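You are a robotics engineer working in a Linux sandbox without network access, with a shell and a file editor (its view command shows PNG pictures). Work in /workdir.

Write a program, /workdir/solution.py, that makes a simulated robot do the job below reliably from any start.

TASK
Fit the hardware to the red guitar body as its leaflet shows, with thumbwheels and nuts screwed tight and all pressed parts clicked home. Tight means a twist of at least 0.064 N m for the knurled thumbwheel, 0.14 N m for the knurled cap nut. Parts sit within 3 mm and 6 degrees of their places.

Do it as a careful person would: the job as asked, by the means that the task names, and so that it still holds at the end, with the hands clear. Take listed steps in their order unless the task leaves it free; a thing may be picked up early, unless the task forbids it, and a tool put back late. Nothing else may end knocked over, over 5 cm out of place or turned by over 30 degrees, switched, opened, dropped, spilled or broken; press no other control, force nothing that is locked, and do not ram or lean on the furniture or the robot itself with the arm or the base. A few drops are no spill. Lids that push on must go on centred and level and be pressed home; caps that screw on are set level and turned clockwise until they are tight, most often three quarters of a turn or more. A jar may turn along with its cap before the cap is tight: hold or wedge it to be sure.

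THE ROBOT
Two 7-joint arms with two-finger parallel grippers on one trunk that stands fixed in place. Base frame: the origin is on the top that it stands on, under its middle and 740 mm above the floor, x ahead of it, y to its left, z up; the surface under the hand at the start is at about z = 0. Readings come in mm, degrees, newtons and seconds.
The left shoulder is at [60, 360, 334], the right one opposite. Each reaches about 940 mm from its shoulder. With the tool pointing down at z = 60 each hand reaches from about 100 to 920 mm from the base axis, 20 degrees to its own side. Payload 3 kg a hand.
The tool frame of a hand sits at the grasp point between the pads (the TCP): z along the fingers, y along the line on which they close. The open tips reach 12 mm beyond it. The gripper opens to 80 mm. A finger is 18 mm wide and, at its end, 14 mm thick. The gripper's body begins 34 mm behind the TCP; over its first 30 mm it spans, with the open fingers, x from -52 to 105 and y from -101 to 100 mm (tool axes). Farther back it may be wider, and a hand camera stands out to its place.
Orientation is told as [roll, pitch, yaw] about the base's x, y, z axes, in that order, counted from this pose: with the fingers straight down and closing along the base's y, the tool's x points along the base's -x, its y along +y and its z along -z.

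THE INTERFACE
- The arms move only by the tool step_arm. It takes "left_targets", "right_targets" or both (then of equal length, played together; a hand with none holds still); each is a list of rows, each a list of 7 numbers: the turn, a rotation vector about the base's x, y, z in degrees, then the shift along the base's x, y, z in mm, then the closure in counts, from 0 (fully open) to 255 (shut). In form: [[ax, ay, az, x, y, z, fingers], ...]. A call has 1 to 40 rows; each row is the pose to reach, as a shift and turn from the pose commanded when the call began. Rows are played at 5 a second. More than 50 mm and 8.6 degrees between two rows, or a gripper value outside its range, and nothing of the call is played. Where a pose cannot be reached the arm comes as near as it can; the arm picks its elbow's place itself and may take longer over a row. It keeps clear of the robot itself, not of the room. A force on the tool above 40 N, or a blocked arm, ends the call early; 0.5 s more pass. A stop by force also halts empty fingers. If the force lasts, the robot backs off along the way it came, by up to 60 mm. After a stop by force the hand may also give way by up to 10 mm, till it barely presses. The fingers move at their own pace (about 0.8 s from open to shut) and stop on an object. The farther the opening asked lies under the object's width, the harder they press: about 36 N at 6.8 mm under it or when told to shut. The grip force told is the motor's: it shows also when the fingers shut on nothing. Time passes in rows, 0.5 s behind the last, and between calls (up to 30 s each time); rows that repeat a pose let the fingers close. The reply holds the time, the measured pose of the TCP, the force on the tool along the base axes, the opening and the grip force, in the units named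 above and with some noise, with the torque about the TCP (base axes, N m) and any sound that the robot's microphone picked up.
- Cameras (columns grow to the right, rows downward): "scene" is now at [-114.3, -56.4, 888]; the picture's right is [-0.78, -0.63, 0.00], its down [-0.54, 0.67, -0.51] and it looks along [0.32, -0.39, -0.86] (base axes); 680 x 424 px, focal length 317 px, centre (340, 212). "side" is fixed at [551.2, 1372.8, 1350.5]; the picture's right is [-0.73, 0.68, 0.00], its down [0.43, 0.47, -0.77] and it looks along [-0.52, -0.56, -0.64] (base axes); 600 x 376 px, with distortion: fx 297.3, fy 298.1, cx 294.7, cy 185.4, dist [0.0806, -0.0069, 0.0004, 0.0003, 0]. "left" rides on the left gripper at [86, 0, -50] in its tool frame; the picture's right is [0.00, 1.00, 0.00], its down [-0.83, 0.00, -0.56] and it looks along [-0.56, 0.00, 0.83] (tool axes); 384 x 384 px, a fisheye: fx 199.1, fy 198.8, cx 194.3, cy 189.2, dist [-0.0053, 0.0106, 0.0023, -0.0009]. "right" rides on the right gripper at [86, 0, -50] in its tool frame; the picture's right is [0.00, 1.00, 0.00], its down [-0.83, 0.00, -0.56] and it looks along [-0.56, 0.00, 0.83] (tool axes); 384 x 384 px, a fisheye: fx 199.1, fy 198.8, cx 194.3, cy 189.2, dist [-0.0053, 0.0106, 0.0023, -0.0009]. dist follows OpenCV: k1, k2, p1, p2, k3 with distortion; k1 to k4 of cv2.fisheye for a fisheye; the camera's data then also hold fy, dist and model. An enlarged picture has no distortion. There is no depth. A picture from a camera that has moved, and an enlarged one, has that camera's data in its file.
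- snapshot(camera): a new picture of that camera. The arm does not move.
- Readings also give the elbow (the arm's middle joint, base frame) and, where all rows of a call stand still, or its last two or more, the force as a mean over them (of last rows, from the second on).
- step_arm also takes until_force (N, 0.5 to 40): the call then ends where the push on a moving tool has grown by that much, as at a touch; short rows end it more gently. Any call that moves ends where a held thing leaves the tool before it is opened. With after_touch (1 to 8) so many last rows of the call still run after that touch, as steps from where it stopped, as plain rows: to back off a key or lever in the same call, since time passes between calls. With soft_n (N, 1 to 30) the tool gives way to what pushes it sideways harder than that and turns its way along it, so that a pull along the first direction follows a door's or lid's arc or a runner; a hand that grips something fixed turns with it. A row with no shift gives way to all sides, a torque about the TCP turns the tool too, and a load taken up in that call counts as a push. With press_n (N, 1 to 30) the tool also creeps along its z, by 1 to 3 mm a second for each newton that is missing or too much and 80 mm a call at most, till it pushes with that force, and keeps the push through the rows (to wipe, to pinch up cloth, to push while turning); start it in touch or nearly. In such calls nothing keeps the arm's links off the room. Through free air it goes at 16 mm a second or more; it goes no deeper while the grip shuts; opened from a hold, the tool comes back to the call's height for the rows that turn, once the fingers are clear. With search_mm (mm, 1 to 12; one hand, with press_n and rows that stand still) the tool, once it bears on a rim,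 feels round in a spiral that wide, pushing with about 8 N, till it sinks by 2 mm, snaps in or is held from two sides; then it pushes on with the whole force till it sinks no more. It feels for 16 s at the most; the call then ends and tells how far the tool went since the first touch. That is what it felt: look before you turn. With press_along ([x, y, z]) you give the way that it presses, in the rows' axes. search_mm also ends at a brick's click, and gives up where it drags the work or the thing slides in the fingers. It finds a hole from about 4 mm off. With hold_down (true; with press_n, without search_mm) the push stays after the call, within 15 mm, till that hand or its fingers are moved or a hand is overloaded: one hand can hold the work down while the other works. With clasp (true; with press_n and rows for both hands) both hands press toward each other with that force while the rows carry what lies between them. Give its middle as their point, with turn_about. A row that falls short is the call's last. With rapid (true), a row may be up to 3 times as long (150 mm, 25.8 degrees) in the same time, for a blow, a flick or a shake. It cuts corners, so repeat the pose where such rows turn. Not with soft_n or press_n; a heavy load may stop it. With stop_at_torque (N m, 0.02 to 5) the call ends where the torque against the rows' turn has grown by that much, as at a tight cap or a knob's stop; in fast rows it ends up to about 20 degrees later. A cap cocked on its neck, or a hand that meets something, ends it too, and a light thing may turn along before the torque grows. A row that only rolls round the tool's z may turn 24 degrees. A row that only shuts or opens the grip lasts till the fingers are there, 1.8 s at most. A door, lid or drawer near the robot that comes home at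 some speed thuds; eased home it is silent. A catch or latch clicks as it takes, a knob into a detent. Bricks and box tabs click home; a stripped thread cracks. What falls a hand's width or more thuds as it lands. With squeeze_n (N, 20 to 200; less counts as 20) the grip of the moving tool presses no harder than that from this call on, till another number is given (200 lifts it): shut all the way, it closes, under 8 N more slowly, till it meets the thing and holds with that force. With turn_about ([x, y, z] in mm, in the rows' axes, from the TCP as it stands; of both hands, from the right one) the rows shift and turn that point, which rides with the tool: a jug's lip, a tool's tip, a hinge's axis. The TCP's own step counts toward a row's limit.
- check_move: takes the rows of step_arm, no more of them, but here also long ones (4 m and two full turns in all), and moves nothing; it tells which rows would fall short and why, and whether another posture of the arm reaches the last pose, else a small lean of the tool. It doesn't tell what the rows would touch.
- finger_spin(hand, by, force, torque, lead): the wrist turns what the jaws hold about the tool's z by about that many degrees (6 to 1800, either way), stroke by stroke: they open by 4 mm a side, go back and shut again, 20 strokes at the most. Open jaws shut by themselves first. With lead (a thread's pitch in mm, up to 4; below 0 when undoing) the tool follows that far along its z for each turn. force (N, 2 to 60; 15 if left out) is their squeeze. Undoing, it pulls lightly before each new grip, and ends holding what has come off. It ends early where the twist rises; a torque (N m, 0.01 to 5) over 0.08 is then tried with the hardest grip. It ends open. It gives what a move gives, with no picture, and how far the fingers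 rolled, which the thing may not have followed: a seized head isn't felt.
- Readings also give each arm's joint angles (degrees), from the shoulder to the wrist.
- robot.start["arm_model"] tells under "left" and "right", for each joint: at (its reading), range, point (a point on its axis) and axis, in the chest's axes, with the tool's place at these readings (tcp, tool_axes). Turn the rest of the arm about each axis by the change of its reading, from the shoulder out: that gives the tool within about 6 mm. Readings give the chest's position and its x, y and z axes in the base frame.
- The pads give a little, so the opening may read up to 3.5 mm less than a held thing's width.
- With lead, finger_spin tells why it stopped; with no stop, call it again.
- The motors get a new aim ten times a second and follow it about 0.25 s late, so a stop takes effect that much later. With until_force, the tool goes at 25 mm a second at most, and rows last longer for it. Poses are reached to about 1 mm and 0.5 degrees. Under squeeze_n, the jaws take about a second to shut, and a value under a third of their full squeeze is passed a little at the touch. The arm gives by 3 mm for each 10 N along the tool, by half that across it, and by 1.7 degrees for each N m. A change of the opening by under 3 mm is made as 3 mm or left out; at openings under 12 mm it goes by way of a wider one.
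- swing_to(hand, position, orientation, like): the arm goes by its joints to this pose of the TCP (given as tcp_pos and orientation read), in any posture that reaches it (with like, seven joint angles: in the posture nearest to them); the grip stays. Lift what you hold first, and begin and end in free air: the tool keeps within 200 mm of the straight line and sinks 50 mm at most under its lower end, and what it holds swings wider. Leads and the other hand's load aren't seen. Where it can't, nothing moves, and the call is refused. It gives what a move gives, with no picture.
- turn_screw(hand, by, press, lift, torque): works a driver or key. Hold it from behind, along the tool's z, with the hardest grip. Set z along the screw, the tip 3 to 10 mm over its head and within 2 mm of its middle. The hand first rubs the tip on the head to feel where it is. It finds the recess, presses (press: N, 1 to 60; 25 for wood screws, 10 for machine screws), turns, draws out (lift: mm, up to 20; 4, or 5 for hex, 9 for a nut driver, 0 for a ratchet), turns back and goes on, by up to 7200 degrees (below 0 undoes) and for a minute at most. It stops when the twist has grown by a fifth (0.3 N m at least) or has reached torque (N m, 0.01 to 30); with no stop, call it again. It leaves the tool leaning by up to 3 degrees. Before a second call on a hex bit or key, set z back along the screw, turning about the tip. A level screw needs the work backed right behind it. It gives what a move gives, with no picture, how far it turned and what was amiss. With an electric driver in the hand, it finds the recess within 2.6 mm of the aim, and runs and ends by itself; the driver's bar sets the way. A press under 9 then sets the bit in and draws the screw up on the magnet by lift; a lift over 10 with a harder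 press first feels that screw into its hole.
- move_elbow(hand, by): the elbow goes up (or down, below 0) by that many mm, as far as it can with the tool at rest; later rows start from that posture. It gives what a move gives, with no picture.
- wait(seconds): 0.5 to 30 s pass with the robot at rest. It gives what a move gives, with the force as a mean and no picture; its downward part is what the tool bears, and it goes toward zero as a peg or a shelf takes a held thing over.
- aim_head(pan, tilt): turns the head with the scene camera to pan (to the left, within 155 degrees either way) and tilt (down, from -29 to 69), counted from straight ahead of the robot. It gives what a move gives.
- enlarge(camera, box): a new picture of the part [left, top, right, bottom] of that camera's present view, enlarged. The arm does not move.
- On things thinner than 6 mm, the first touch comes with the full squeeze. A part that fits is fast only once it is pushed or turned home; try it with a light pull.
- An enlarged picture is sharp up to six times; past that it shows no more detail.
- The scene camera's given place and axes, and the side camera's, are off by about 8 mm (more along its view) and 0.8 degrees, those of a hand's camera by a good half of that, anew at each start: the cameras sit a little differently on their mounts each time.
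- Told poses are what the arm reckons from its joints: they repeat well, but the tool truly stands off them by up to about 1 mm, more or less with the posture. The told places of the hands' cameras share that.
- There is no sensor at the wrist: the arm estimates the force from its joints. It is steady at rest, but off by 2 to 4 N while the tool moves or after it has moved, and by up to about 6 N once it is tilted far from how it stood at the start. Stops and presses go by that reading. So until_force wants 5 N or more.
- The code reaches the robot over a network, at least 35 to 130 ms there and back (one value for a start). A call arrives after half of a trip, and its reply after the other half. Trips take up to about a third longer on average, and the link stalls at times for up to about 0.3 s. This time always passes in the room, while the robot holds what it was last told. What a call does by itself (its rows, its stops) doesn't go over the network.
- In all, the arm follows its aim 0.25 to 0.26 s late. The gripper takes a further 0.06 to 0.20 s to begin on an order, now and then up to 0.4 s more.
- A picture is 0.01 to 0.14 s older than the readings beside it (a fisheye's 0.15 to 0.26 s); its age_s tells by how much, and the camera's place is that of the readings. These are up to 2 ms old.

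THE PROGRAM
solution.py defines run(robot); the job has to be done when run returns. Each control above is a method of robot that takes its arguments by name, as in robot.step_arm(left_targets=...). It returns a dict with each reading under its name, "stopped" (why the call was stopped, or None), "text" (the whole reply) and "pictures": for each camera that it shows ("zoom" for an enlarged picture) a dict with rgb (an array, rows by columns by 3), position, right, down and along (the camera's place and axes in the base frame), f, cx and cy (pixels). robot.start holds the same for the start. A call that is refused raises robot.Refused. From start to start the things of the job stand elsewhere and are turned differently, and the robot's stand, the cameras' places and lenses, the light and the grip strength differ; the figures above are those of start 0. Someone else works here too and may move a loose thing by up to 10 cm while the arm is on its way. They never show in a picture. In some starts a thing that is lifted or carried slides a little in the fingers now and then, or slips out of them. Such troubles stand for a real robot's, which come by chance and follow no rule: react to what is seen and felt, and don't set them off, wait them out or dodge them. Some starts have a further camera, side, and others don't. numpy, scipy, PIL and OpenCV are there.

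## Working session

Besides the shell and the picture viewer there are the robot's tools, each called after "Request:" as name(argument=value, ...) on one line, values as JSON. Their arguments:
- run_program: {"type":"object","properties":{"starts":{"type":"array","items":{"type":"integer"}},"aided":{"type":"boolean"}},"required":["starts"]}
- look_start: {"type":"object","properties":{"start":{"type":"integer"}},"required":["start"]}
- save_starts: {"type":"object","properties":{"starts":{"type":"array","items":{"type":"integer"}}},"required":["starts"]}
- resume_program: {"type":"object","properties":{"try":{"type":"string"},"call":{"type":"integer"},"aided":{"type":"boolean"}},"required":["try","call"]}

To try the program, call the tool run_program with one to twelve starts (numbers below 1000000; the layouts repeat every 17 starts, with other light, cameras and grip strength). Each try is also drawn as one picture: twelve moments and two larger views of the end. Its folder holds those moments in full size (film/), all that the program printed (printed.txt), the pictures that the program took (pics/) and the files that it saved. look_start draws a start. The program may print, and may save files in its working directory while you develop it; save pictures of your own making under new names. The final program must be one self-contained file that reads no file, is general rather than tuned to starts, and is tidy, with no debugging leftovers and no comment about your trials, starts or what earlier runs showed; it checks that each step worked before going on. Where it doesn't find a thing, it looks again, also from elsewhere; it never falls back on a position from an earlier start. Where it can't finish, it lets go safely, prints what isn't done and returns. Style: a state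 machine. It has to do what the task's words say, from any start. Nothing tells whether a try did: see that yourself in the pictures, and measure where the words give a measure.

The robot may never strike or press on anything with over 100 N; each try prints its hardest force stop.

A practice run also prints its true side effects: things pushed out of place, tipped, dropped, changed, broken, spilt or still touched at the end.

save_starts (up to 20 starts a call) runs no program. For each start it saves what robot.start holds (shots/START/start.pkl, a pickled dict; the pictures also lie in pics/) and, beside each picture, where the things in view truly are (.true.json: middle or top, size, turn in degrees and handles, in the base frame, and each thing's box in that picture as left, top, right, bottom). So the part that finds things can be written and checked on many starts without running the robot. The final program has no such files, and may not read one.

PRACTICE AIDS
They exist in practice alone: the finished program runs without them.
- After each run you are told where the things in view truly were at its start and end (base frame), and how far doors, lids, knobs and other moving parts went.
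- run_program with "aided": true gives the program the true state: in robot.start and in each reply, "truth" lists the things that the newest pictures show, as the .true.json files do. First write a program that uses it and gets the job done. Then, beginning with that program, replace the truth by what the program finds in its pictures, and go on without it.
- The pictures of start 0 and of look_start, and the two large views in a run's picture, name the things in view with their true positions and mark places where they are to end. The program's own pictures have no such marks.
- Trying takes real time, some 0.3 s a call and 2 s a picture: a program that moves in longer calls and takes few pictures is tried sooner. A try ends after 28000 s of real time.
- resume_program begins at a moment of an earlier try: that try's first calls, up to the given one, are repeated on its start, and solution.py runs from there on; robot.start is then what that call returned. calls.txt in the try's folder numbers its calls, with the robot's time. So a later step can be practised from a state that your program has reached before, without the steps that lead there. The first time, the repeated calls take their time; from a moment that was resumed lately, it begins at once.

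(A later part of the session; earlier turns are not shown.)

```bash
cd /workdir && sed -n 1,300p src/70_job.py
```

```text
# ---------------------------------------------------------------------------------- the job

State = Enum("State", "START FIND_GUITAR SURVEY SIGHT SEEK CHOOSE PLAN LOCATE NUDGE PICK RAKE SET_DOWN CARRY INSERT SNAP "
                      "RELEASE SCREW PRESS CHECK RECOVER FINISH DONE")


class Job:
    """The state machine. Each state is the method of its name and returns the next state.

    The right arm fits each part from a square grasp. A part that lies too awkwardly for that is a chore:
    either arm first moves it into the open. Where the fingers do not get round it, it is raked out with the
    end of a long part, or nudged out with the fingertips.
    """

    PATIENCE = 40        # strikes that one seat may cost
    COMFORTABLE = 350    # the highest cost of a grasp with which a part is fitted

    def __init__(self, robot):
        self.room, self.seats = Room(), leaflet()
        self.arms = self.right, self.left = Arm(robot, "right", self.room), Arm(robot, "left", self.room)
        self.right.other, self.left.other = self.left, self.right
        self.arm = self.right
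        self.random = np.random.default_rng(0)
        self.chores = []             # the last one is done first
        self.strikes = self.surveys = 0
        self.part = self.grasp = None
        self.stuck = None            # the part that is to be raked out with this one
        self.held = None             # the part's pose in the tool frame, while it is in the hand
        self.first_sight = None      # that pose as the hand's camera saw it after the grip, and how sure that was
        self.place = None            # the seat's pose as the part is turned to go in, in the guitar's frame
        self.guitar = None           # the guitar's pose as it was last seen from close above the seat
        self.inserted = False        # whether the part has been let go in its seat
        self.fast = False            # whether it has been felt to be home or tight
        self.reworks = 0             # how often it has been pressed or screwed since

    @property
    def seat(self):
        """The first seat of the leaflet that is still empty."""
        return next((seat for seat in self.seats if not seat.done), None)

    @property
    def wanted(self):
        return Counter(seat.kind for seat in self.seats if not seat.done)

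    def run(self):
        state = State.START
        while state is not State.DONE:
            try:
                following = getattr(self, state.name.lower())()
            except Setback as setback:
                print(f"{state.name}{f' ({self.part.kind.name})' if self.part else ''}: {setback}")
                self.strikes += 1
                following = State.DONE if state is State.FINISH else State.RECOVER
            state = State.FINISH if self.strikes > self.PATIENCE and following is not State.DONE else following

    # -- finding things

    def start(self):
        """Takes the left hand up and out of the way."""
        T = self.left.tool
        T[0, 3], T[2, 3] = min(T[0, 3], 400), 420
        self.left.move(T)
        self.left.park()
        self.right.rest = np.array(Arm.PARKED["right"], float)
        return State.FIND_GUITAR

    def find_guitar(self):
        for x, y, z in ((400, -300, 380), (380, -80, 420), (340, -420, 450), (400, 150, 420)):
            if self.arm.go(pose(x, y, z, pitch=24) @ FINGERS_DOWN):
                view = self.arm.look((x - 20, y, GUITAR_TOP), 450)
                rough = spot_guitar(view)
                if rough is not None:
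                    self.room.guitar, _, _ = fit_guitar([view], GUITAR_CAVITIES, rough, self.arm.error)
                    self.calibrate(self.arm, [view])
                    return State.SURVEY
        raise Setback("the guitar is not in sight")

    def survey(self):
        """Looks over the whole bench for the parts that are still to be fitted, each time from other places."""
        room, self.part = self.room, None
        self.take_up(self.right)
        self.arm.set_gap(80)
        shift = ((0, 0, 0), (-60, 80, 0), (45, 130, 0))[self.surveys % 3]
        views = [self.arm.look(point, 140) for point in self.viewpoints() + shift if self.arm.face(point, 380)]
        centre, half = carry(room.guitar, np.array([-35.0, 110, 0])), (400, 565)
        sightings = find_parts(views, room, centre, half, self.wanted)
        if self.surveys:
            sightings += find_parts(views, room, centre, half, {self.seat.kind: 2}, (0, GUITAR_TOP))
        fitted = [part for part in room.parts if part.fitted]
        room.parts = fitted + sift(sightings + [replace(part, score=0) for part in room.loose], self.wanted, fitted)
        room.clutter = find_clutter(views, room, centre, half)
        self.chores = [part for kind in reversed(self.wanted) for part in room.loose
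                       if part.kind is kind and self.will_be_awkward(part)]
        self.surveys += 1
        return State.CHOOSE

    def sight(self):
        """Looks at the part from close above."""
        place = self.part.pose[:3, 3]
        self.arm.set_gap(80)
        if self.arm.face(place, 240):
            view = self.arm.look(place, self.part.kind.radius + 50)
            if self.find_again(self.part, [view], 45, [place[2]]):
                self.part.sighted = True
                return State.CHOOSE
        return State.SEEK

    def seek(self):
        """Looks from several sides round the place where the part was."""
        part, former, views = self.part, self.part.pose, []
        self.take_up(self.right)
        self.arm.set_gap(80)
        nearest = sorted(self.viewpoints(), key=lambda point: abs(np.linalg.norm(point[:2] - former[:2, 3]) - 120))
        for point in (former[:3, 3], *nearest[:4]):
            if self.arm.face(point, 380):
                views.append(self.arm.look((point + former[:3, 3]) / 2, 170))
                if len(views) > 1 and self.find_again(part, views, 190, {former[2, 3], part.kind.rest, 0, GUITAR_TOP}):
                    part.sighted = apart(part.pose, former) < 10
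                    return State.CHOOSE
        self.room.parts.remove(part)
        self.strikes += 3
        return State.SURVEY

    # -- choosing what to do

    def choose(self):
        """Takes on the next chore, or else the part for the next seat that is easiest to get."""
        self.chores = [part for part in self.chores if part.tries <= 10]
        self.part, self.stuck = self.chores[-1] if self.chores else None, None
        if self.part:
            return State.PLAN if self.part.sighted else State.SIGHT
        if not self.seat:
            return State.FINISH
        options = [(Approach(self.arms, self.room, part, self.random).to_fit(), part)
                   for part in self.room.loose if part.kind is self.seat.kind]
        if not options:
            print(f"The {self.seat.kind.name} has not been found.")
            self.strikes += 7
            return State.SURVEY
        self.grasp, self.part = min(options, key=lambda option: (option[0].cost, option[1].tries))
        if self.grasp.cost < self.COMFORTABLE + 20 * self.strikes:
            return State.LOCATE
        self.part.tries = min(self.part.tries, 5)
        self.chores.append(self.part)
        self.strikes += 3
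        return State.CHOOSE

    def plan(self):
        """Finds a way to move an awkward part. If there is none, its nearest neighbour has to go first."""
        part = self.part
        part.tries += 1
        approach = Approach(self.arms, self.room, part, self.random)
        self.grasp = approach.to_move()
        rakes = [other for other in self.room.loose if other.kind in RAKES and other not in self.chores and other.tries < 4]
        if self.grasp.cost > 450 and rakes and part.tries % 3:
            self.grasp, self.part = min(((Approach(self.arms, self.room, rake, self.random).to_wield(), rake) for rake in rakes),
                                        key=lambda option: option[0].cost + 200 * (option[1].kind is BRIDGE))
            self.chores.append(self.part)
            if self.grasp.cost > self.COMFORTABLE:
                part.tries -= 1
                return State.CHOOSE
            self.stuck = part
            return State.LOCATE
        self.grasp = approach.to_nudge(self.grasp)
        if np.isfinite(self.grasp.cost):
            return State.LOCATE
        gaps = {other: other.kind.body.distance(carry(inverse(other.pose) @ part.pose, part.kind.probes)).min()
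                for other in self.room.loose if not other.tries and other not in self.chores}
        if min(gaps.values(), default=np.inf) < 80:
            self.chores.append(min(gaps, key=gaps.get))
        else:
            part.tries += 3
        return State.CHOOSE

    def locate(self):
        """Goes above the part and finds exactly where it lies."""
        arm, part = self.grasp.arm, self.part
        self.room.tried.append((part.pose, part.pose @ self.grasp.tool))
        self.take_up(arm)
        arm.travel(self.grasp.posture)
        arm.set_gap(self.grasp.gap)
        arm.way = way_out(self.room, part.pose @ self.grasp.tool)
        views = self.look_closer([])
        arm.glide(backed(self.room, part.pose @ self.grasp.tool, 35))
        self.look_closer(views)
        part.sighted = False
        return State.PICK if self.grasp.push is None else State.NUDGE

    # -- moving parts

    def nudge(self):
        """Pushes or drags the part out of its corner with the fingertips."""
        self.stroke(self.part, self.grasp, 3 * self.grasp.drag)
        return State.SIGHT

    def pick(self):
        arm, part, grasp = self.arm, self.part, self.grasp
        short = self.reach_down(part.pose @ grasp.tool)
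        if short > 2 and not (self.chores and bite(grasp.grip, inverse(part.pose @ grasp.grip.frame) @ arm.tool) > 2.5):
            raise Setback("the hand did not get down to it")
        arm.set_gap(0)
        if not self.is_holding():
            raise Setback(f"the fingers shut to {arm.read('finger_gap')} mm")
        self.held = gripped(part, grasp.grip, arm.tool)
        self.first_sight = self.see_held(self.held)
        aside = Approach(self.arms, self.room, part, self.random).elbow_room(arm.tool, grasp.grip.width)
        if aside.any():
            arm.move(pose(*aside) @ arm.tool, pace=3, until_force=12)
        arm.load = carry(self.held, part.kind.skin(8))
        arm.rise()
        return State.RAKE if self.stuck else State.SET_DOWN if self.chores else State.CARRY

    def rake(self):
        """Pushes the stuck part toward the open with the far end of the held one, till the fingers can get at it."""
        arm, part = self.arm, self.stuck
        for _ in range(9):
            place = part.pose[:3, 3]
            if not (arm.face(place, 250, pitch=0) and self.follow_slide()
                    and self.find_again(part, [arm.look(place, part.kind.radius + 50)], 45, [place[2]])):
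                break
            approach = Approach(self.arms, self.room, part, self.random)
            if approach.is_within_grasp():
                break
            stroke = approach.to_rake(self.part, self.held)
            if not np.isfinite(stroke.cost):
                break
            self.room.tried.append((part.pose, part.pose @ stroke.tool))
            arm.travel(stroke.posture)
            self.stroke(part, stroke, 1.5)
        part.sighted = False
        return State.SET_DOWN

    def set_down(self):
        """Puts the part in a roomy place, from where it can be taken squarely."""
        arm, part, gap = self.arm, self.part, max(14, self.grasp.grip.width + 7)
        uses = [[make_grasp(part.kind.grips[0], turn, 0, max(part.kind.grips[0].tips, 1)) for turn in (0, 180)]]
        if part.kind in RAKES and len(self.chores) > 1:
            uses.append(end_grasps(part.kind)[2:4])
        for self.held, uses in ((self.held, uses), (self.held, uses[:1]), (inverse(self.grasp.tool), uses[:1])):
            posture, spot = choose_spot(arm, self.right.emptied(), self.room, part, self.held, gap, uses, self.random)
            if spot is not None:
                break
        else:
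            posture, spot = self.grasp.posture, part.pose
        arm.travel(posture)
        self.follow_slide()
        tool = spot @ inverse(self.held)
        arm.glide(raised(tool, 35))
        if not arm.move(raised(tool, 6), pace=5, until_force=8):
            arm.move(raised(tool, -1.5), pace=1.5, until_force=8)
        if arm.tool[2, 3] > tool[2, 3] + 5:
            self.room.clutter.append(carry(spot, at_height(part.kind.rim[0], 30)))
            raise Setback("something lies where it was to go")
        self.let_go(gap)
        part.pose = spot
        self.chores = [chore for chore in self.chores if chore is not part]
        arm.rise()
        return State.CHOOSE

    def carry(self):
        """Brings the part above its seat, turned so that the hand has the most room there."""
        arm, seat = self.arm, self.seat
        places = seat.pose @ offsets(yaw=seat.kind.turns(15))
        tools = self.room.guitar @ raised(places, seat.catch) @ inverse(self.held)
        posture, best = self.best_at_seat(tools, self.grasp.grip.width + 4)
        if posture is None or lean(tools[0] @ FINGERS_DOWN) > 8:
            self.chores.append(self.part)
            self.strikes += 3
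            raise Setback("it cannot be fitted as it lies in the fingers")
        arm.travel(posture)
        self.place = places[best]
        self.guitar = self.room.guitar
        return State.INSERT

    # -- fitting parts

    def insert(self):
        """Lines the part up by eye and lowers it till it rests."""
        arm, seat = self.arm, self.seat
        arm.ease(raised(self.seated_tool(), seat.entry + 12), within=0.6)
        if not self.follow_slide():
            raise Setback("it has shifted in the fingers")
        self.see_guitar()
        seated = self.seated_tool()
        arm.ease(raised(seated, seat.entry + 3), pace=10)
        arm.snapped = False
        tips = FINGERTIP + (0, self.grasp.grip.width / 2, 0)
        lowest = GUITAR_TOP + 0.7 - carry(seated, np.r_[tips, tips * (1, -1, 1)])[:, 2].min()
        arm.move(raised(seated, max(-3, lowest)), pace=1.5, until_force=9)
        highest = max(seat.catch, lowest) + min(2.5, (seat.entry - seat.catch) / 2)
        if self.height() > highest and self.is_holding() and not arm.snapped:
            arm.press(8, rows=5, search_mm=4)
        if not arm.snapped and (self.height() > highest or not self.is_holding()):
            raise Setback(f"it sticks {self.height():.1f} mm above its seat")
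        return State.SNAP if seat.press and seat.kind is not RING and lowest < 0 else State.RELEASE

    def snap(self):
        """Pushes the held part home."""
```

```bash
cd /workdir && sed -n 301,600p src/70_job.py
```

```text
        for force in (12, 20, 27):
            if not self.arm.snapped:
                self.arm.press(force)
        return State.RELEASE

    def release(self):
        seat = self.seat
        self.let_go(max(12.5, self.grasp.grip.width + (8 if seat.torque else 4)))
        self.part.pose, self.inserted, self.reworks = self.room.guitar @ self.place, True, 0
        self.fast = self.arm.snapped if seat.press else not seat.torque
        return State.CHECK if self.fast else State.SCREW if seat.torque else State.PRESS

    def screw(self):
        """Spins the wheel or nut down its thread till it is tight. One that has bound too high is first undone a turn."""
        arm, seat, grip = self.arm, self.seat, self.grasp.grip
        axis = pose(*(self.guitar @ seat.pose)[:3, 3] + (grip.tips + 13.5) * UP)
        self.reworks += 1
        if arm.tool[2, 3] > axis[2, 3] + 20:
            arm.set_gap(grip.width + 8)
            self.come_above(axis, 30, 22)
        for way in [-1] * 4 * self.fast + [1] * 36:
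            wind_up = np.clip(arm.joints[6] - Arm.WOUND_UP - Arm.STROKE * (way < 0), -170, 170)
            arm.ease(axis @ pose(yaw=heading(arm.tool @ FINGERS_DOWN) + wind_up) @ FINGERS_DOWN, pace=8, within=0.7)
            stopped = arm.call("finger_spin", hand=arm.side, by=way * Arm.STROKE, force=30, lead=0.8 * way,
                               torque=seat.torque * (1 if way > 0 else 2))
            if arm.read("finger_gap") < grip.width + 6:
                arm.set_gap(grip.width + 8)
            self.fast = way > 0 and "twist" in (stopped or "")
            if self.fast:
                break
        return State.CHECK

    def press(self):
        """Feels for the part from above with the fingertips, and presses it home."""
        arm, seat = self.arm, self.seat
        x, y, yaw, gap = seat.press or (0, 0, 0, 0)
        self.reworks += 1
        arm.rise()
        arm.set_gap(gap)
        tool = self.come_above(self.guitar @ self.place @ pose(x, y, seat.kind.height + 12, yaw=yaw), 180 if gap else 30, 9)
        touched = arm.move(raised(tool, -4), pace=1.5, until_force=9)
        for force in (14, 22, 30) if seat.press and touched else ():
            if not arm.snapped:
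                arm.press(force)
        arm.relax()
        low_enough = bool(touched) and arm.tool[2, 3] < tool[2, 3] + 2
        self.fast = arm.snapped or (low_enough and (not seat.press or self.reworks > 1))
        return State.CHECK

    def check(self):
        """Looks whether the part sits in its place. Where eye and touch disagree, it is worked on again."""
        arm, seat, part, kind = self.arm, self.seat, self.part, self.seat.kind
        arm.rise(35)
        arm.set_gap(70)
        self.see_guitar()
        seated = self.guitar @ self.place
        view = arm.look(carry(seated, kind.height / 2 * UP), kind.radius + 14)
        shape = Assembly([(kind.shape, self.place)], [])
        T = best_pose([view], shape, self.guitar @ offsets(z=np.arange(-4, 8.1, 0.5)))
        T = fit_shape([view], shape, T, seated, (0.3, 0.3, 3, 1, 1, bool(kind.symmetry)))
        high, sure = (inverse(seated) @ T @ self.place)[2, 3], agreement(view, shape, T)
        astray = best_pose([view], kind.shape, raised(seated, seat.catch / 2) @ surroundings(bool(kind.symmetry)))
        arm.rise()
        if apart(astray, seated) > 4 and agreement(view, kind.shape, astray) > sure + 0.15:
            print(f"The {kind.name} lies beside its place.")
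            part.pose, self.fast, self.reworks = astray, False, 3
        looks_home = sure > 0.4 and high < (0.7 * seat.catch if seat.torque else 3.5)
        if self.fast and (looks_home or self.reworks > 1):
            print(f"Step {seat.step}: the {kind.name} is fitted ({high:+.1f} mm, {sure:.2f}).")
            seat.done = part.fitted = True
            self.inserted, self.strikes = False, 0
            return State.CHOOSE
        print(f"The {kind.name} is not home yet ({high:+.1f} mm, {sure:.2f}).")
        self.strikes += 1
        if self.reworks < 3:
            return State.SCREW if seat.torque else State.PRESS
        self.inserted = False
        self.chores.append(part)
        return State.CHOOSE

    # -- getting out of trouble

    def recover(self):
        """Gets the hand clear after a setback, and goes on from what it then holds."""
        arm, part = self.arm, self.part
        if not self.right.calibrated:
            return State.START
        if self.held is not None and self.is_holding():
            arm.rise()
            return State.CARRY if self.strikes % 3 and not self.chores else State.SET_DOWN
        if self.held is not None:
            part.pose = pose(*arm.tool[:2, 3])
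        self.let_go(max(self.grasp.gap if self.grasp else 0, arm.read("finger_gap")))
        arm.rise()
        if self.inserted:
            self.come_above(self.guitar @ self.place @ pose(z=part.kind.height + 12), 30, 35)
            return State.CHECK
        if not self.surveys or self.strikes % 6 == 0:
            return State.SURVEY
        return State.SEEK if part else State.CHOOSE

    def finish(self):
        """Sets down what the hand still holds, takes the hand away and tells how things stand."""
        arm = self.arm
        undone = [seat.kind.name for seat in self.seats if not seat.done]
        print("Not done: " + ", ".join(undone) if undone else "All the hardware is fitted.")
        if self.held is not None:
            arm.move(raised(arm.tool, 10 - arm.tool[2, 3]), pace=3, until_force=8)
            self.let_go(self.grasp.gap)
        arm.rise()
        arm.park()
        return State.DONE

    # -- what the states share

    def take_up(self, arm):
        """Goes on with this arm, with the other one out of its way."""
        if arm is not self.arm:
            self.arm.park()
            self.arm = arm
        if not arm.calibrated:
            self.calibrate(arm, [])

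    def calibrate(self, arm, views):
        """Finds the error of a hand's camera on the guitar; the first arm also fixes the guitar's pose."""
        guitar, known = self.room.guitar, arm.other.calibrated
        for x, y, z, yaw, pitch in ((0, 0, 220, 0, 10), (0, 30, 140, -80, 0), (0, -60, 140, 80, 0), (0, 0, 200, 150, 10),
                                    (0, 0, 200, -150, 10), (0, 60, 110, 0, 0), (-20, -60, 110, 0, 0)):
            if arm.go(guitar @ pose(x, y, z, yaw=yaw, pitch=pitch) @ FINGERS_DOWN):
                views.append(arm.look(carry(guitar, np.array([-10.0, y, 0])), 0.8 * z))
        for yaw, distance in ((0, 200), (90, 300), (180, 220), (-90, 260), (45, 180), (-45, 340), (135, 240)):
            if len(views) < 5 and arm.face(carry(guitar, np.array([-30.0, 70, 0])), distance, [yaw]):
                views.append(arm.look(carry(guitar, np.array([-20.0, 40, 0])), 150))
        filled = [seat.pose[:3, 3] for seat in self.seats if seat.done]
        cavities = [cavity for cavity in GUITAR_CAVITIES if all(cavity.distance(point) > 0 for point in filled)]
        if len(views) < 2 or not cavities:
            raise Setback(f"the {arm.side} camera does not see enough of the guitar")
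        guitar, error, share = fit_guitar(views, cavities, guitar, arm.error, known)
        if share < 0.5:
            raise Setback(f"the {arm.side} camera does not make out the guitar's cavities")
        self.room.guitar, arm.error, arm.calibrated = guitar, error, True

    def viewpoints(self):
        """Points of the bench round the guitar, row by row in a zigzag."""
        columns = (290, 150, -10, -175, -330)
        points = np.array([(x, y, -GUITAR_TOP) for row, y in enumerate((-370, -220, -60, 100, 265, 440))
                           for x in columns[::1 if row % 2 else -1] if abs(x) > 100 or abs(y) > 150])
        points = carry(self.room.guitar, points)
        from_feet = np.linalg.norm(points[:, None, :2] - self.room.arm_feet, axis=2).min(1)
        return points[(self.room.distance(points + 100 * UP) > -15) & (from_feet > 100)]

    def find_again(self, part, views, half, floors):
        """Renews a part's pose from views of the square round it; False if they do not show it."""
        sightings = find_parts(views, self.room, part.pose[:2, 3], half, {part.kind: self.wanted[part.kind]}, floors)
        for sighting in sift(sightings, {part.kind: 1}, [other for other in self.room.parts if other is not part]):
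            part.pose = sighting.pose
            return True
        return False

    def look_closer(self, views):
        """Refines the part's pose with one more view, unless the part is hidden; returns the views that count."""
        part, kind = self.part, self.part.kind
        view = self.arm.look(carry(part.pose, kind.body.top * UP), kind.radius + 16)
        view = view if part.pose[2, 3] >= GUITAR_TOP else view.without(self.room.guitar_outline)
        if view.shows(carry(part.pose, kind.probes)).mean() < 0.6:
            return views
        T = part.pose if views else best_pose([view], kind.shape, part.pose @ surroundings(bool(kind.symmetry)))
        T = fit_shape(views + [view], kind.shape, T, T, (2, 2, 0.7 * len(views), 0, 0, 3 * bool(kind.symmetry)))
        if agreement(view, kind.shape, T) > max(0.4, LEAST_SCORE.get(kind, 0) - 0.12) - 0.1 * len(views):
            part.pose = raised(T, part.pose[2, 3] - T[2, 3])
            return views + [view]
        if not part.sighted:
            raise Setback("it is not where it was")
        return views

    def will_be_awkward(self, part):
        """Whether a part stands on another one, or will have no square grasp when its turn comes."""
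        earlier = list(itertools.takewhile(lambda seat: seat.kind is not part.kind, self.seats))
        then = copy.copy(self.room)
        then.parts = ([Part(seat.kind, then.guitar @ seat.pose) for seat in earlier]
                      + [other for other in then.loose if all(other.kind is not seat.kind for seat in earlier)])
        return (part.pose[2, 3] > part.kind.rest + 1
                or Approach(self.arms, then, part, self.random).to_fit().cost > self.COMFORTABLE)

    def reach_down(self, tool):
        """Lowers the hand to a pose; returns by how much it falls short."""
        arm = self.arm
        arm.ease(backed(self.room, tool, 30), within=0.35)
        arm.move(tool, pace=10, until_force=10)
        arm.settle()
        return np.linalg.norm(arm.tool[:3, 3] - tool[:3, 3])

    def stroke(self, part, nudge, above):
        """Makes a nudge, beginning a little above its pose."""
        arm, way = self.arm, pose(*part.pose[:3, :3] @ nudge.push)
        arm.way = way_out(self.room, part.pose @ nudge.tool)
        if self.reach_down(raised(part.pose @ nudge.tool, above)) > 2:
            raise Setback("the hand did not get down to it")
        start = arm.tool
        if nudge.drag:
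            arm.move(raised(start, -5), pace=1.5, until_force=7)
            arm.play(arm.rows(arm.tool, 3) * 2 + arm.rows(way @ arm.tool, 3), press_n=5, press_along=[0, 0, -1])
        else:
            arm.move(way @ start, pace=5, until_force=12)
            arm.move(pose(*-2 * unit(way[:3, 3])) @ arm.tool)
        part.pose = pose(*(arm.tool - start)[:2, 3]) @ part.pose
        arm.way = way_out(self.room, arm.tool)
        arm.rise()

    def come_above(self, spot, step, height):
        """Takes the empty hand to a height above a spot, turned by the best multiple of `step`; returns its pose there."""
        self.arm.rise()
        tools = spot @ offsets(yaw=range(0, 360, step)) @ FINGERS_DOWN
        posture, best = self.best_at_seat(tools, self.arm.read("finger_gap"))
        if posture is None:
            raise Setback("the arm does not reach its seat")
        self.arm.travel(posture)
        self.arm.ease(raised(tools[best], height))
        return tools[best]

    def best_at_seat(self, tools, gap):
        """Which of a stack of tool poses has the most room and suits the arm: the posture above it, and its index."""
        costs = crowding(Relief(self.room, tools[0, :3, 3], self.part).clearance(raised(tools, 1), gap))
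        options = [(cost, pose(2.5 * self.room.trespass(tool)) @ tool, k) for k, (cost, tool) in enumerate(zip(costs, tools))]
        return cheapest(self.arm, options, rolling=self.seat.torque > 0)[1:]

    def is_holding(self):
        width = self.grasp.grip.width
        return max(1.2, width - 5.5) < self.arm.read("finger_gap") < width + 2.5

    def see_held(self, held, least=-np.inf):
        """The part's pose in the hand as the camera sees it, and how sure that is. Below `least` it looks farther."""
        kind = self.part.kind
        view = self.arm.look(carry(self.arm.tool @ held, kind.height / 2 * UP), kind.radius + 6)
        pads = pose(*carry(view.tool, 6 * UP), yaw=heading(view.tool @ pose(yaw=90)) - 90)
        for slides in (offsets(x=[0]), offsets(x=np.arange(-3, 3.1), z=np.arange(-7, 1.1), pitch=range(-45, 46, 3))):
            T = best_pose([view], kind.shape, pads @ slides @ inverse(pads) @ view.tool @ held)
            T = fit_shape([view], kind.shape, T, pads, (0.5, 0.3, 1.5, 0.5, 4, bool(kind.symmetry)), (2, 1.2, 0.7, 0.4))
            if agreement(view, kind.shape, T) > least:
                break
        return inverse(view.tool) @ T, agreement(view, kind.shape, T)

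    def follow_slide(self):
        """Takes account of how the part has slid in the fingers; False if the camera cannot tell."""
        if not self.is_holding():
            raise Setback("it has slipped out of the fingers")
        former, former_sure = self.first_sight
        sight, sure = self.see_held(former, 0.7 * former_sure)
        if sure < max(0.25, 0.5 * former_sure):
            return False
        slide = sight @ inverse(former)
        if np.linalg.norm(sight[:3, 3] - former[:3, 3]) > 0.8 or lean(slide) > 1.5:
            self.held, self.first_sight = slide @ self.held, (sight, sure)
        if lean(slide) > 8:
            raise Setback(f"it has turned by {lean(slide):.0f} degrees in the fingers")
        return True

    def see_guitar(self):
        """Finds the guitar anew round the seat, as this posture's camera sees it."""
        guitar = self.room.guitar
        view = self.arm.look((guitar @ self.place)[:3, 3], 75)
        fitted = [(part.kind.shape, inverse(guitar) @ part.pose) for part in self.room.parts
                  if part.fitted or (part is self.part and self.inserted)]
        in_hand = [] if self.held is None else [(self.part.kind.shape, inverse(guitar) @ view.tool @ self.held)]
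        scene = Assembly([(Shape(GUITAR_FIXTURES.blocks[:-4], GUITAR_CAVITIES), np.eye(4)), *fitted], in_hand)
        self.guitar = fit_shape([view], scene, guitar, guitar @ self.place, (1, 1, 0.7, 0.1, 0.1, 0.2))

    def seated_tool(self):
        """The tool's pose with the part seated. Too close to the arm's foot, it leans away by a degree for each mm."""
        seated = self.guitar @ self.place
        tool, pivot = seated @ inverse(self.held), pose(*(seated @ pose(*(self.seat.press or (0, 0))[:2]))[:3, 3])
        return pivot @ pose(pitch=self.room.trespass(tool)) @ inverse(pivot) @ tool

    def height(self):
        """How high the held part is above its seat."""
        return self.arm.tool[2, 3] - self.seated_tool()[2, 3]

    def let_go(self, gap):
        self.arm.relax()
        self.arm.set_gap(gap)
        self.held, self.arm.load = None, np.zeros((0, 3))


def gripped(part, grip, tool):
    """A part's pose in the tool frame once the fingers have centred it and turned it along their pads."""
    held = inverse(tool) @ part.pose
    _, across, _, middle = (held @ grip.frame)[:3].T
    if not part.kind.symmetry:
        return pose(y=-middle[1]) @ held
    skew = np.cross(across, (0, np.sign(across[1]), 0))
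    return twist((0, 0, 0, *np.degrees(np.arcsin(np.linalg.norm(skew))) * unit(skew))) @ pose(y=-middle @ across / across[1]) @ held


def run(robot):
    Job(robot).run()
```

```bash
cd /workdir && cat dev/harness.py dev/st.py dev/sl.sh dev/mont.py; ls runs | grep 037; ls runs/037_start204 | head -30; ls runs/037_start204/pics | wc -l
```

```text
# runs the job with logging
import sys,traceback,time,os,re,pickle
sys.path.insert(0,'/workdir/dev')
os.environ.setdefault('OMP_NUM_THREADS','1')
import sol
from sol import *
from tap import Tap
from pfit import draw
cv2.setNumThreads(1)
np.set_printoptions(suppress=True,linewidth=200,precision=2)
N=int(re.search(r'start(\d+)',os.getcwd()).group(1)) if 'start' in os.getcwd() else -1
def vec(T): return np.r_[T[:3,3],Rotation.from_matrix(T[:3,:3]).as_rotvec(degrees=True)]
class Stop(Exception): pass
def main(robot,stop_at=None,keep=False,prepare=None,seats=99,limit=9000,skips=0):
    so=sys.stdout; sys.stdout=open('log.txt','w',buffering=1); t0=time.time(); tap=Tap(robot,keep); job=Job(tap); cur=['']; skipped=[]
    fit0=sol.fit_shape
    def fit(views,shape,start,frame,spread,*a):
        T=fit0(views,shape,start,frame,spread,*a)
        if cur[0] not in('SURVEY','SEEK','SIGHT'):
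            who=sys._getframe(1).f_code.co_name; v=views[-1]
            print('      #%d %s d'%(tap.n,who),vec(inverse(frame)@T@inverse(start)@frame),'%.2f'%agreement(v,shape,T))
            cv2.imwrite('o%04d_%s.jpg'%(tap.n,who),draw(v,shape,T))
        return T
    sol.fit_shape=fit
    stroke0=job.stroke
    def stroke(part,g,above):
        if job.stuck: print('  [%d %.0fs cpu%.0f] STROKE %s%s c%d tilt%d'%(tap.n,tap.last['clock'],time.process_time(),part.pose[:2,3].round(),(part.pose[:3,:3]@g.push)[:2].round(),g.cost,180-lean(g.tool)))
        stroke0(part,g,above)
    job.stroke=stroke
    for st in State:
        if st.name=='DONE': continue
        def wrap(st=st,f=getattr(job,st.name.lower())):
            cur[0]=tap.tag=st.name
            if st.name==stop_at or st.name=='CHOOSE' and (sum(s.done for s in job.seats)>=seats or tap.last['clock']>limit): raise Stop
            if st.name=='FINISH' and job.seat and len(skipped)<skips:
                print('SKIPPING',job.seat.kind.name,[c.kind.name for c in job.chores]); skipped.append(job.seat.kind.name)
                job.strikes=0; job.inserted=False
                if job.held is not None: job.chores=[job.part]; job.stuck=None; job.seat.done=True; return State.SET_DOWN
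                job.seat.done=True; job.chores=[]; job.arm.rise(); return State.CHOOSE
            tap.f.write('== %s\n'%st.name); x=''
            if st.name=='LOCATE': g=job.grasp; x='%s at %s %s c%d %s tilt%d q%s'%(job.part.kind.name,job.part.pose[:3,3].round(),g.arm.side,g.cost,'wield' if job.stuck else 'square' if not job.chores else 'relay' if g.push is None else '%s%s'%('drag' if g.drag else 'push',(job.part.pose[:3,:3]@g.push).round()),180-lean(g.tool),g.posture.round())
            if st.name in('SIGHT','SEEK','PLAN'): x='%s %s'%(job.part.kind.name,job.part.pose[:3,3].round(1))
            if st.name in('SNAP','SCREW','RELEASE') and job.held is not None: x='h%.1f snapped=%s'%(job.height(),job.arm.snapped)
            print('  [%d %.0fs cpu%.0f] %s %s'%(tap.n,tap.last['clock'],time.process_time(),st.name,x))
            if st.name in('CHOOSE','SURVEY','SEEK','SIGHT'):
                try: pickle.dump(dict(room=job.room,seats=job.seats,errors=[a.error for a in job.arms],cal=[a.calibrated for a in job.arms],side=job.arm.side,surveys=job.surveys,chores=job.chores,part=job.part,strikes=job.strikes,state=st.name),open('s%04d.pkl'%tap.n,'wb'))
                except Exception as e: print('no pickle',e)
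            r=f()
            if st.name=='SURVEY': print('   stock:',' '.join('%s(%d,%d,%d)%.2f%s'%(p.kind.name.split()[-1][:5],*p.pose[:3,3].round(),p.score,'*'*(p in job.chores)) for p in job.room.loose))
            if st.name in('SEEK','SIGHT') and r.name=='CHOOSE': print('   stock: found',job.part.pose[:3,3].round(1),'%.0f'%heading(job.part.pose))
            return r
        setattr(job,st.name.lower(),wrap)
    try:
        if prepare: prepare(job)
        job.run()
    except Stop: pass
    except Exception: traceback.print_exc(file=sys.stdout)
    if keep: tap.save(G=job.room.guitar,error=job.arms[0].error)
    sys.stdout=so
    if skipped: print('skipped',skipped)
    print('done %d/20, setbacks %d, %.0f s, real %.0f, cpu %.0f'%(sum(s.done for s in job.seats),open('log.txt').read().count('] RECOVER'),tap.last['clock'],time.time()-t0,time.process_time()))
# load a saved state of a run as a Job with a stand-in robot
import sys,pickle,glob,re
sys.path.insert(0,'/workdir/dev')
from sol import *
import sol
np.set_printoptions(suppress=True,linewidth=200,precision=2)
class R: pass
def load(run,n):
    fs=sorted(glob.glob('/workdir/runs/%s/s[0-9]*.pkl'%run)); f=[f for f in fs if int(f[-8:-4])<=n][-1]
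    d=pickle.load(open(f,'rb')); N=int(re.search(r'start(\d+)',run).group(1))
    r=R(); r.start=pickle.load(open('/workdir/shots/%d/start.pkl'%(N%17),'rb')); job=Job(r)
    room=d['room']; job.room=room; job.seats=d['seats']; job.chores=d['chores']; job.part=d['part']; job.strikes=d['strikes']; job.surveys=d['surveys']
    kinds={k.name:k for k in vars(sol).values() if isinstance(k,Kind)}
    for p in room.parts+job.seats+job.chores+[job.part]*bool(job.part): p.kind=kinds[p.kind.name]
    for a,e,c in zip(job.arms,d['errors'],d['cal']):
        a.room=room; a.error=e; a.calibrated=c; a.rest=np.array(Arm.PARKED[a.side],float); a.reply=dict(r.start); a.reply[a.side+'_joint angles']=a.rest
    return job
#!/bin/bash
# short log: one line per seat; smooth seats are squeezed
python3 - "$@" <<'P'
import sys,re
def out(line):
    if '<<' in line or 'SEEK' in line or 'NUDGE' in line or '@' in re.sub(r'(SIGHT|SET_DOWN|PRESS)@\d+','',line): print(line[:900])
    elif ' OK' in line: print('  ok',line.split()[0],re.sub(r' \[.*','',line.split(' ',1)[1])[-14:],line[line.index(' OK')+3:],end=';')
    else: print('  rel',re.sub(r'(SIGHT|SET_DOWN)@\d+ ?','',line),end=';')
for d in sys.argv[1:]:
    print('\n=====',d); line=''
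    for l in open('/workdir/runs/%s/log.txt'%d):
        l=l.rstrip()
        m=re.match(r'  \[(\d+) (\d+)s cpu\d+\] (\w+) ?(.*)',l)
        if m:
            n,t,s,x=m.groups()
            if s=='CHOOSE': 
                if ' ' in line and not re.search(r'SIGHT@\d+$',line): out(line); line=''
                line=line or '%s/%ss'%(n,t)
            elif s=='LOCATE': line+=' '+re.sub(r' +',' ',re.sub(r' q\[.*','',x).replace(' at ',' ').replace('. ',' ').replace('.]',']')).replace('[ ','[')
            elif s=='STROKE': line+=' @%s'%n+re.sub(r' +',' ',x.replace('. ',' ').replace('.]',']')).replace('[ ','[')
            elif s in('SNAP','SCREW','RELEASE'): line+=' %s:%s'%(s[:3],x.replace(' snapped=False','').replace(' snapped=True','!'))
            elif s in('SIGHT','SEEK','SURVEY','RECOVER','SET_DOWN','NUDGE','PRESS','FINISH'): line+=' %s@%s'%(s,n)
        elif l.startswith('      #') or l.startswith('   stock'): pass
        elif l.startswith('Step'): line+=' OK'+l[l.index('fitted')+6:] if 'fitted' in l else l
        else: line+=' <<%s>>'%re.sub(r'; the commanded.*|stopped (in row \d+ )?\(\w+ hand\): ','',l)[:160]
    print(line)
P
import cv2,glob,sys,numpy as np
def mont(files,out,cols=3,scale=1,label=True):
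    ims=[]
    for f in files:
        im=cv2.imread(f) if isinstance(f,str) else f
        if scale!=1: im=cv2.resize(im,None,fx=scale,fy=scale,interpolation=cv2.INTER_CUBIC if scale>1 else cv2.INTER_AREA)
        if label and isinstance(f,str): cv2.putText(im,f.split('/')[-1][:-4],(3,12),0,0.4,(0,255,255),1)
        ims.append(im)
    H=max(i.shape[0] for i in ims); W=max(i.shape[1] for i in ims)
    rows=(len(ims)+cols-1)//cols
    M=np.zeros((rows*H,cols*W,3),np.uint8)
    for k,i in enumerate(ims): M[k//cols*H:k//cols*H+i.shape[0],k%cols*W:k%cols*W+i.shape[1]]=i
    cv2.imwrite(out,M)
if __name__=='__main__':
    mont(sys.argv[4:],sys.argv[1],int(sys.argv[2]),float(sys.argv[3]))
037_start204
037_start205
037_start206
037_start207
037_start208
037_start209
037_start210
037_start211
037_start215
037_start216
037_start217
037_start220
calls.txt
film
film.png
log.txt
o0123_look_closer.jpg
o0126_look_closer.jpg
o0138_see_held.jpg
o0142_see_held.jpg
o0160_look_closer.jpg
o0175_see_held.jpg
o0183_see_held.jpg
o0191_see_held.jpg
o0198_see_held.jpg
o0204_see_held.jpg
o0222_look_closer.jpg
o0234_see_held.jpg
o0239_see_held.jpg
o0278_look_closer.jpg
o0281_look_closer.jpg
o0314_look_closer.jpg
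o0317_look_closer.jpg
o0329_see_held.jpg
o0334_see_held.jpg
o0335_examine.jpg
o0352_see_held.jpg
o0353_examine.jpg
o0391_look_closer.jpg
o0394_look_closer.jpg
o0403_see_held.jpg
o0408_see_held.jpg
742
```

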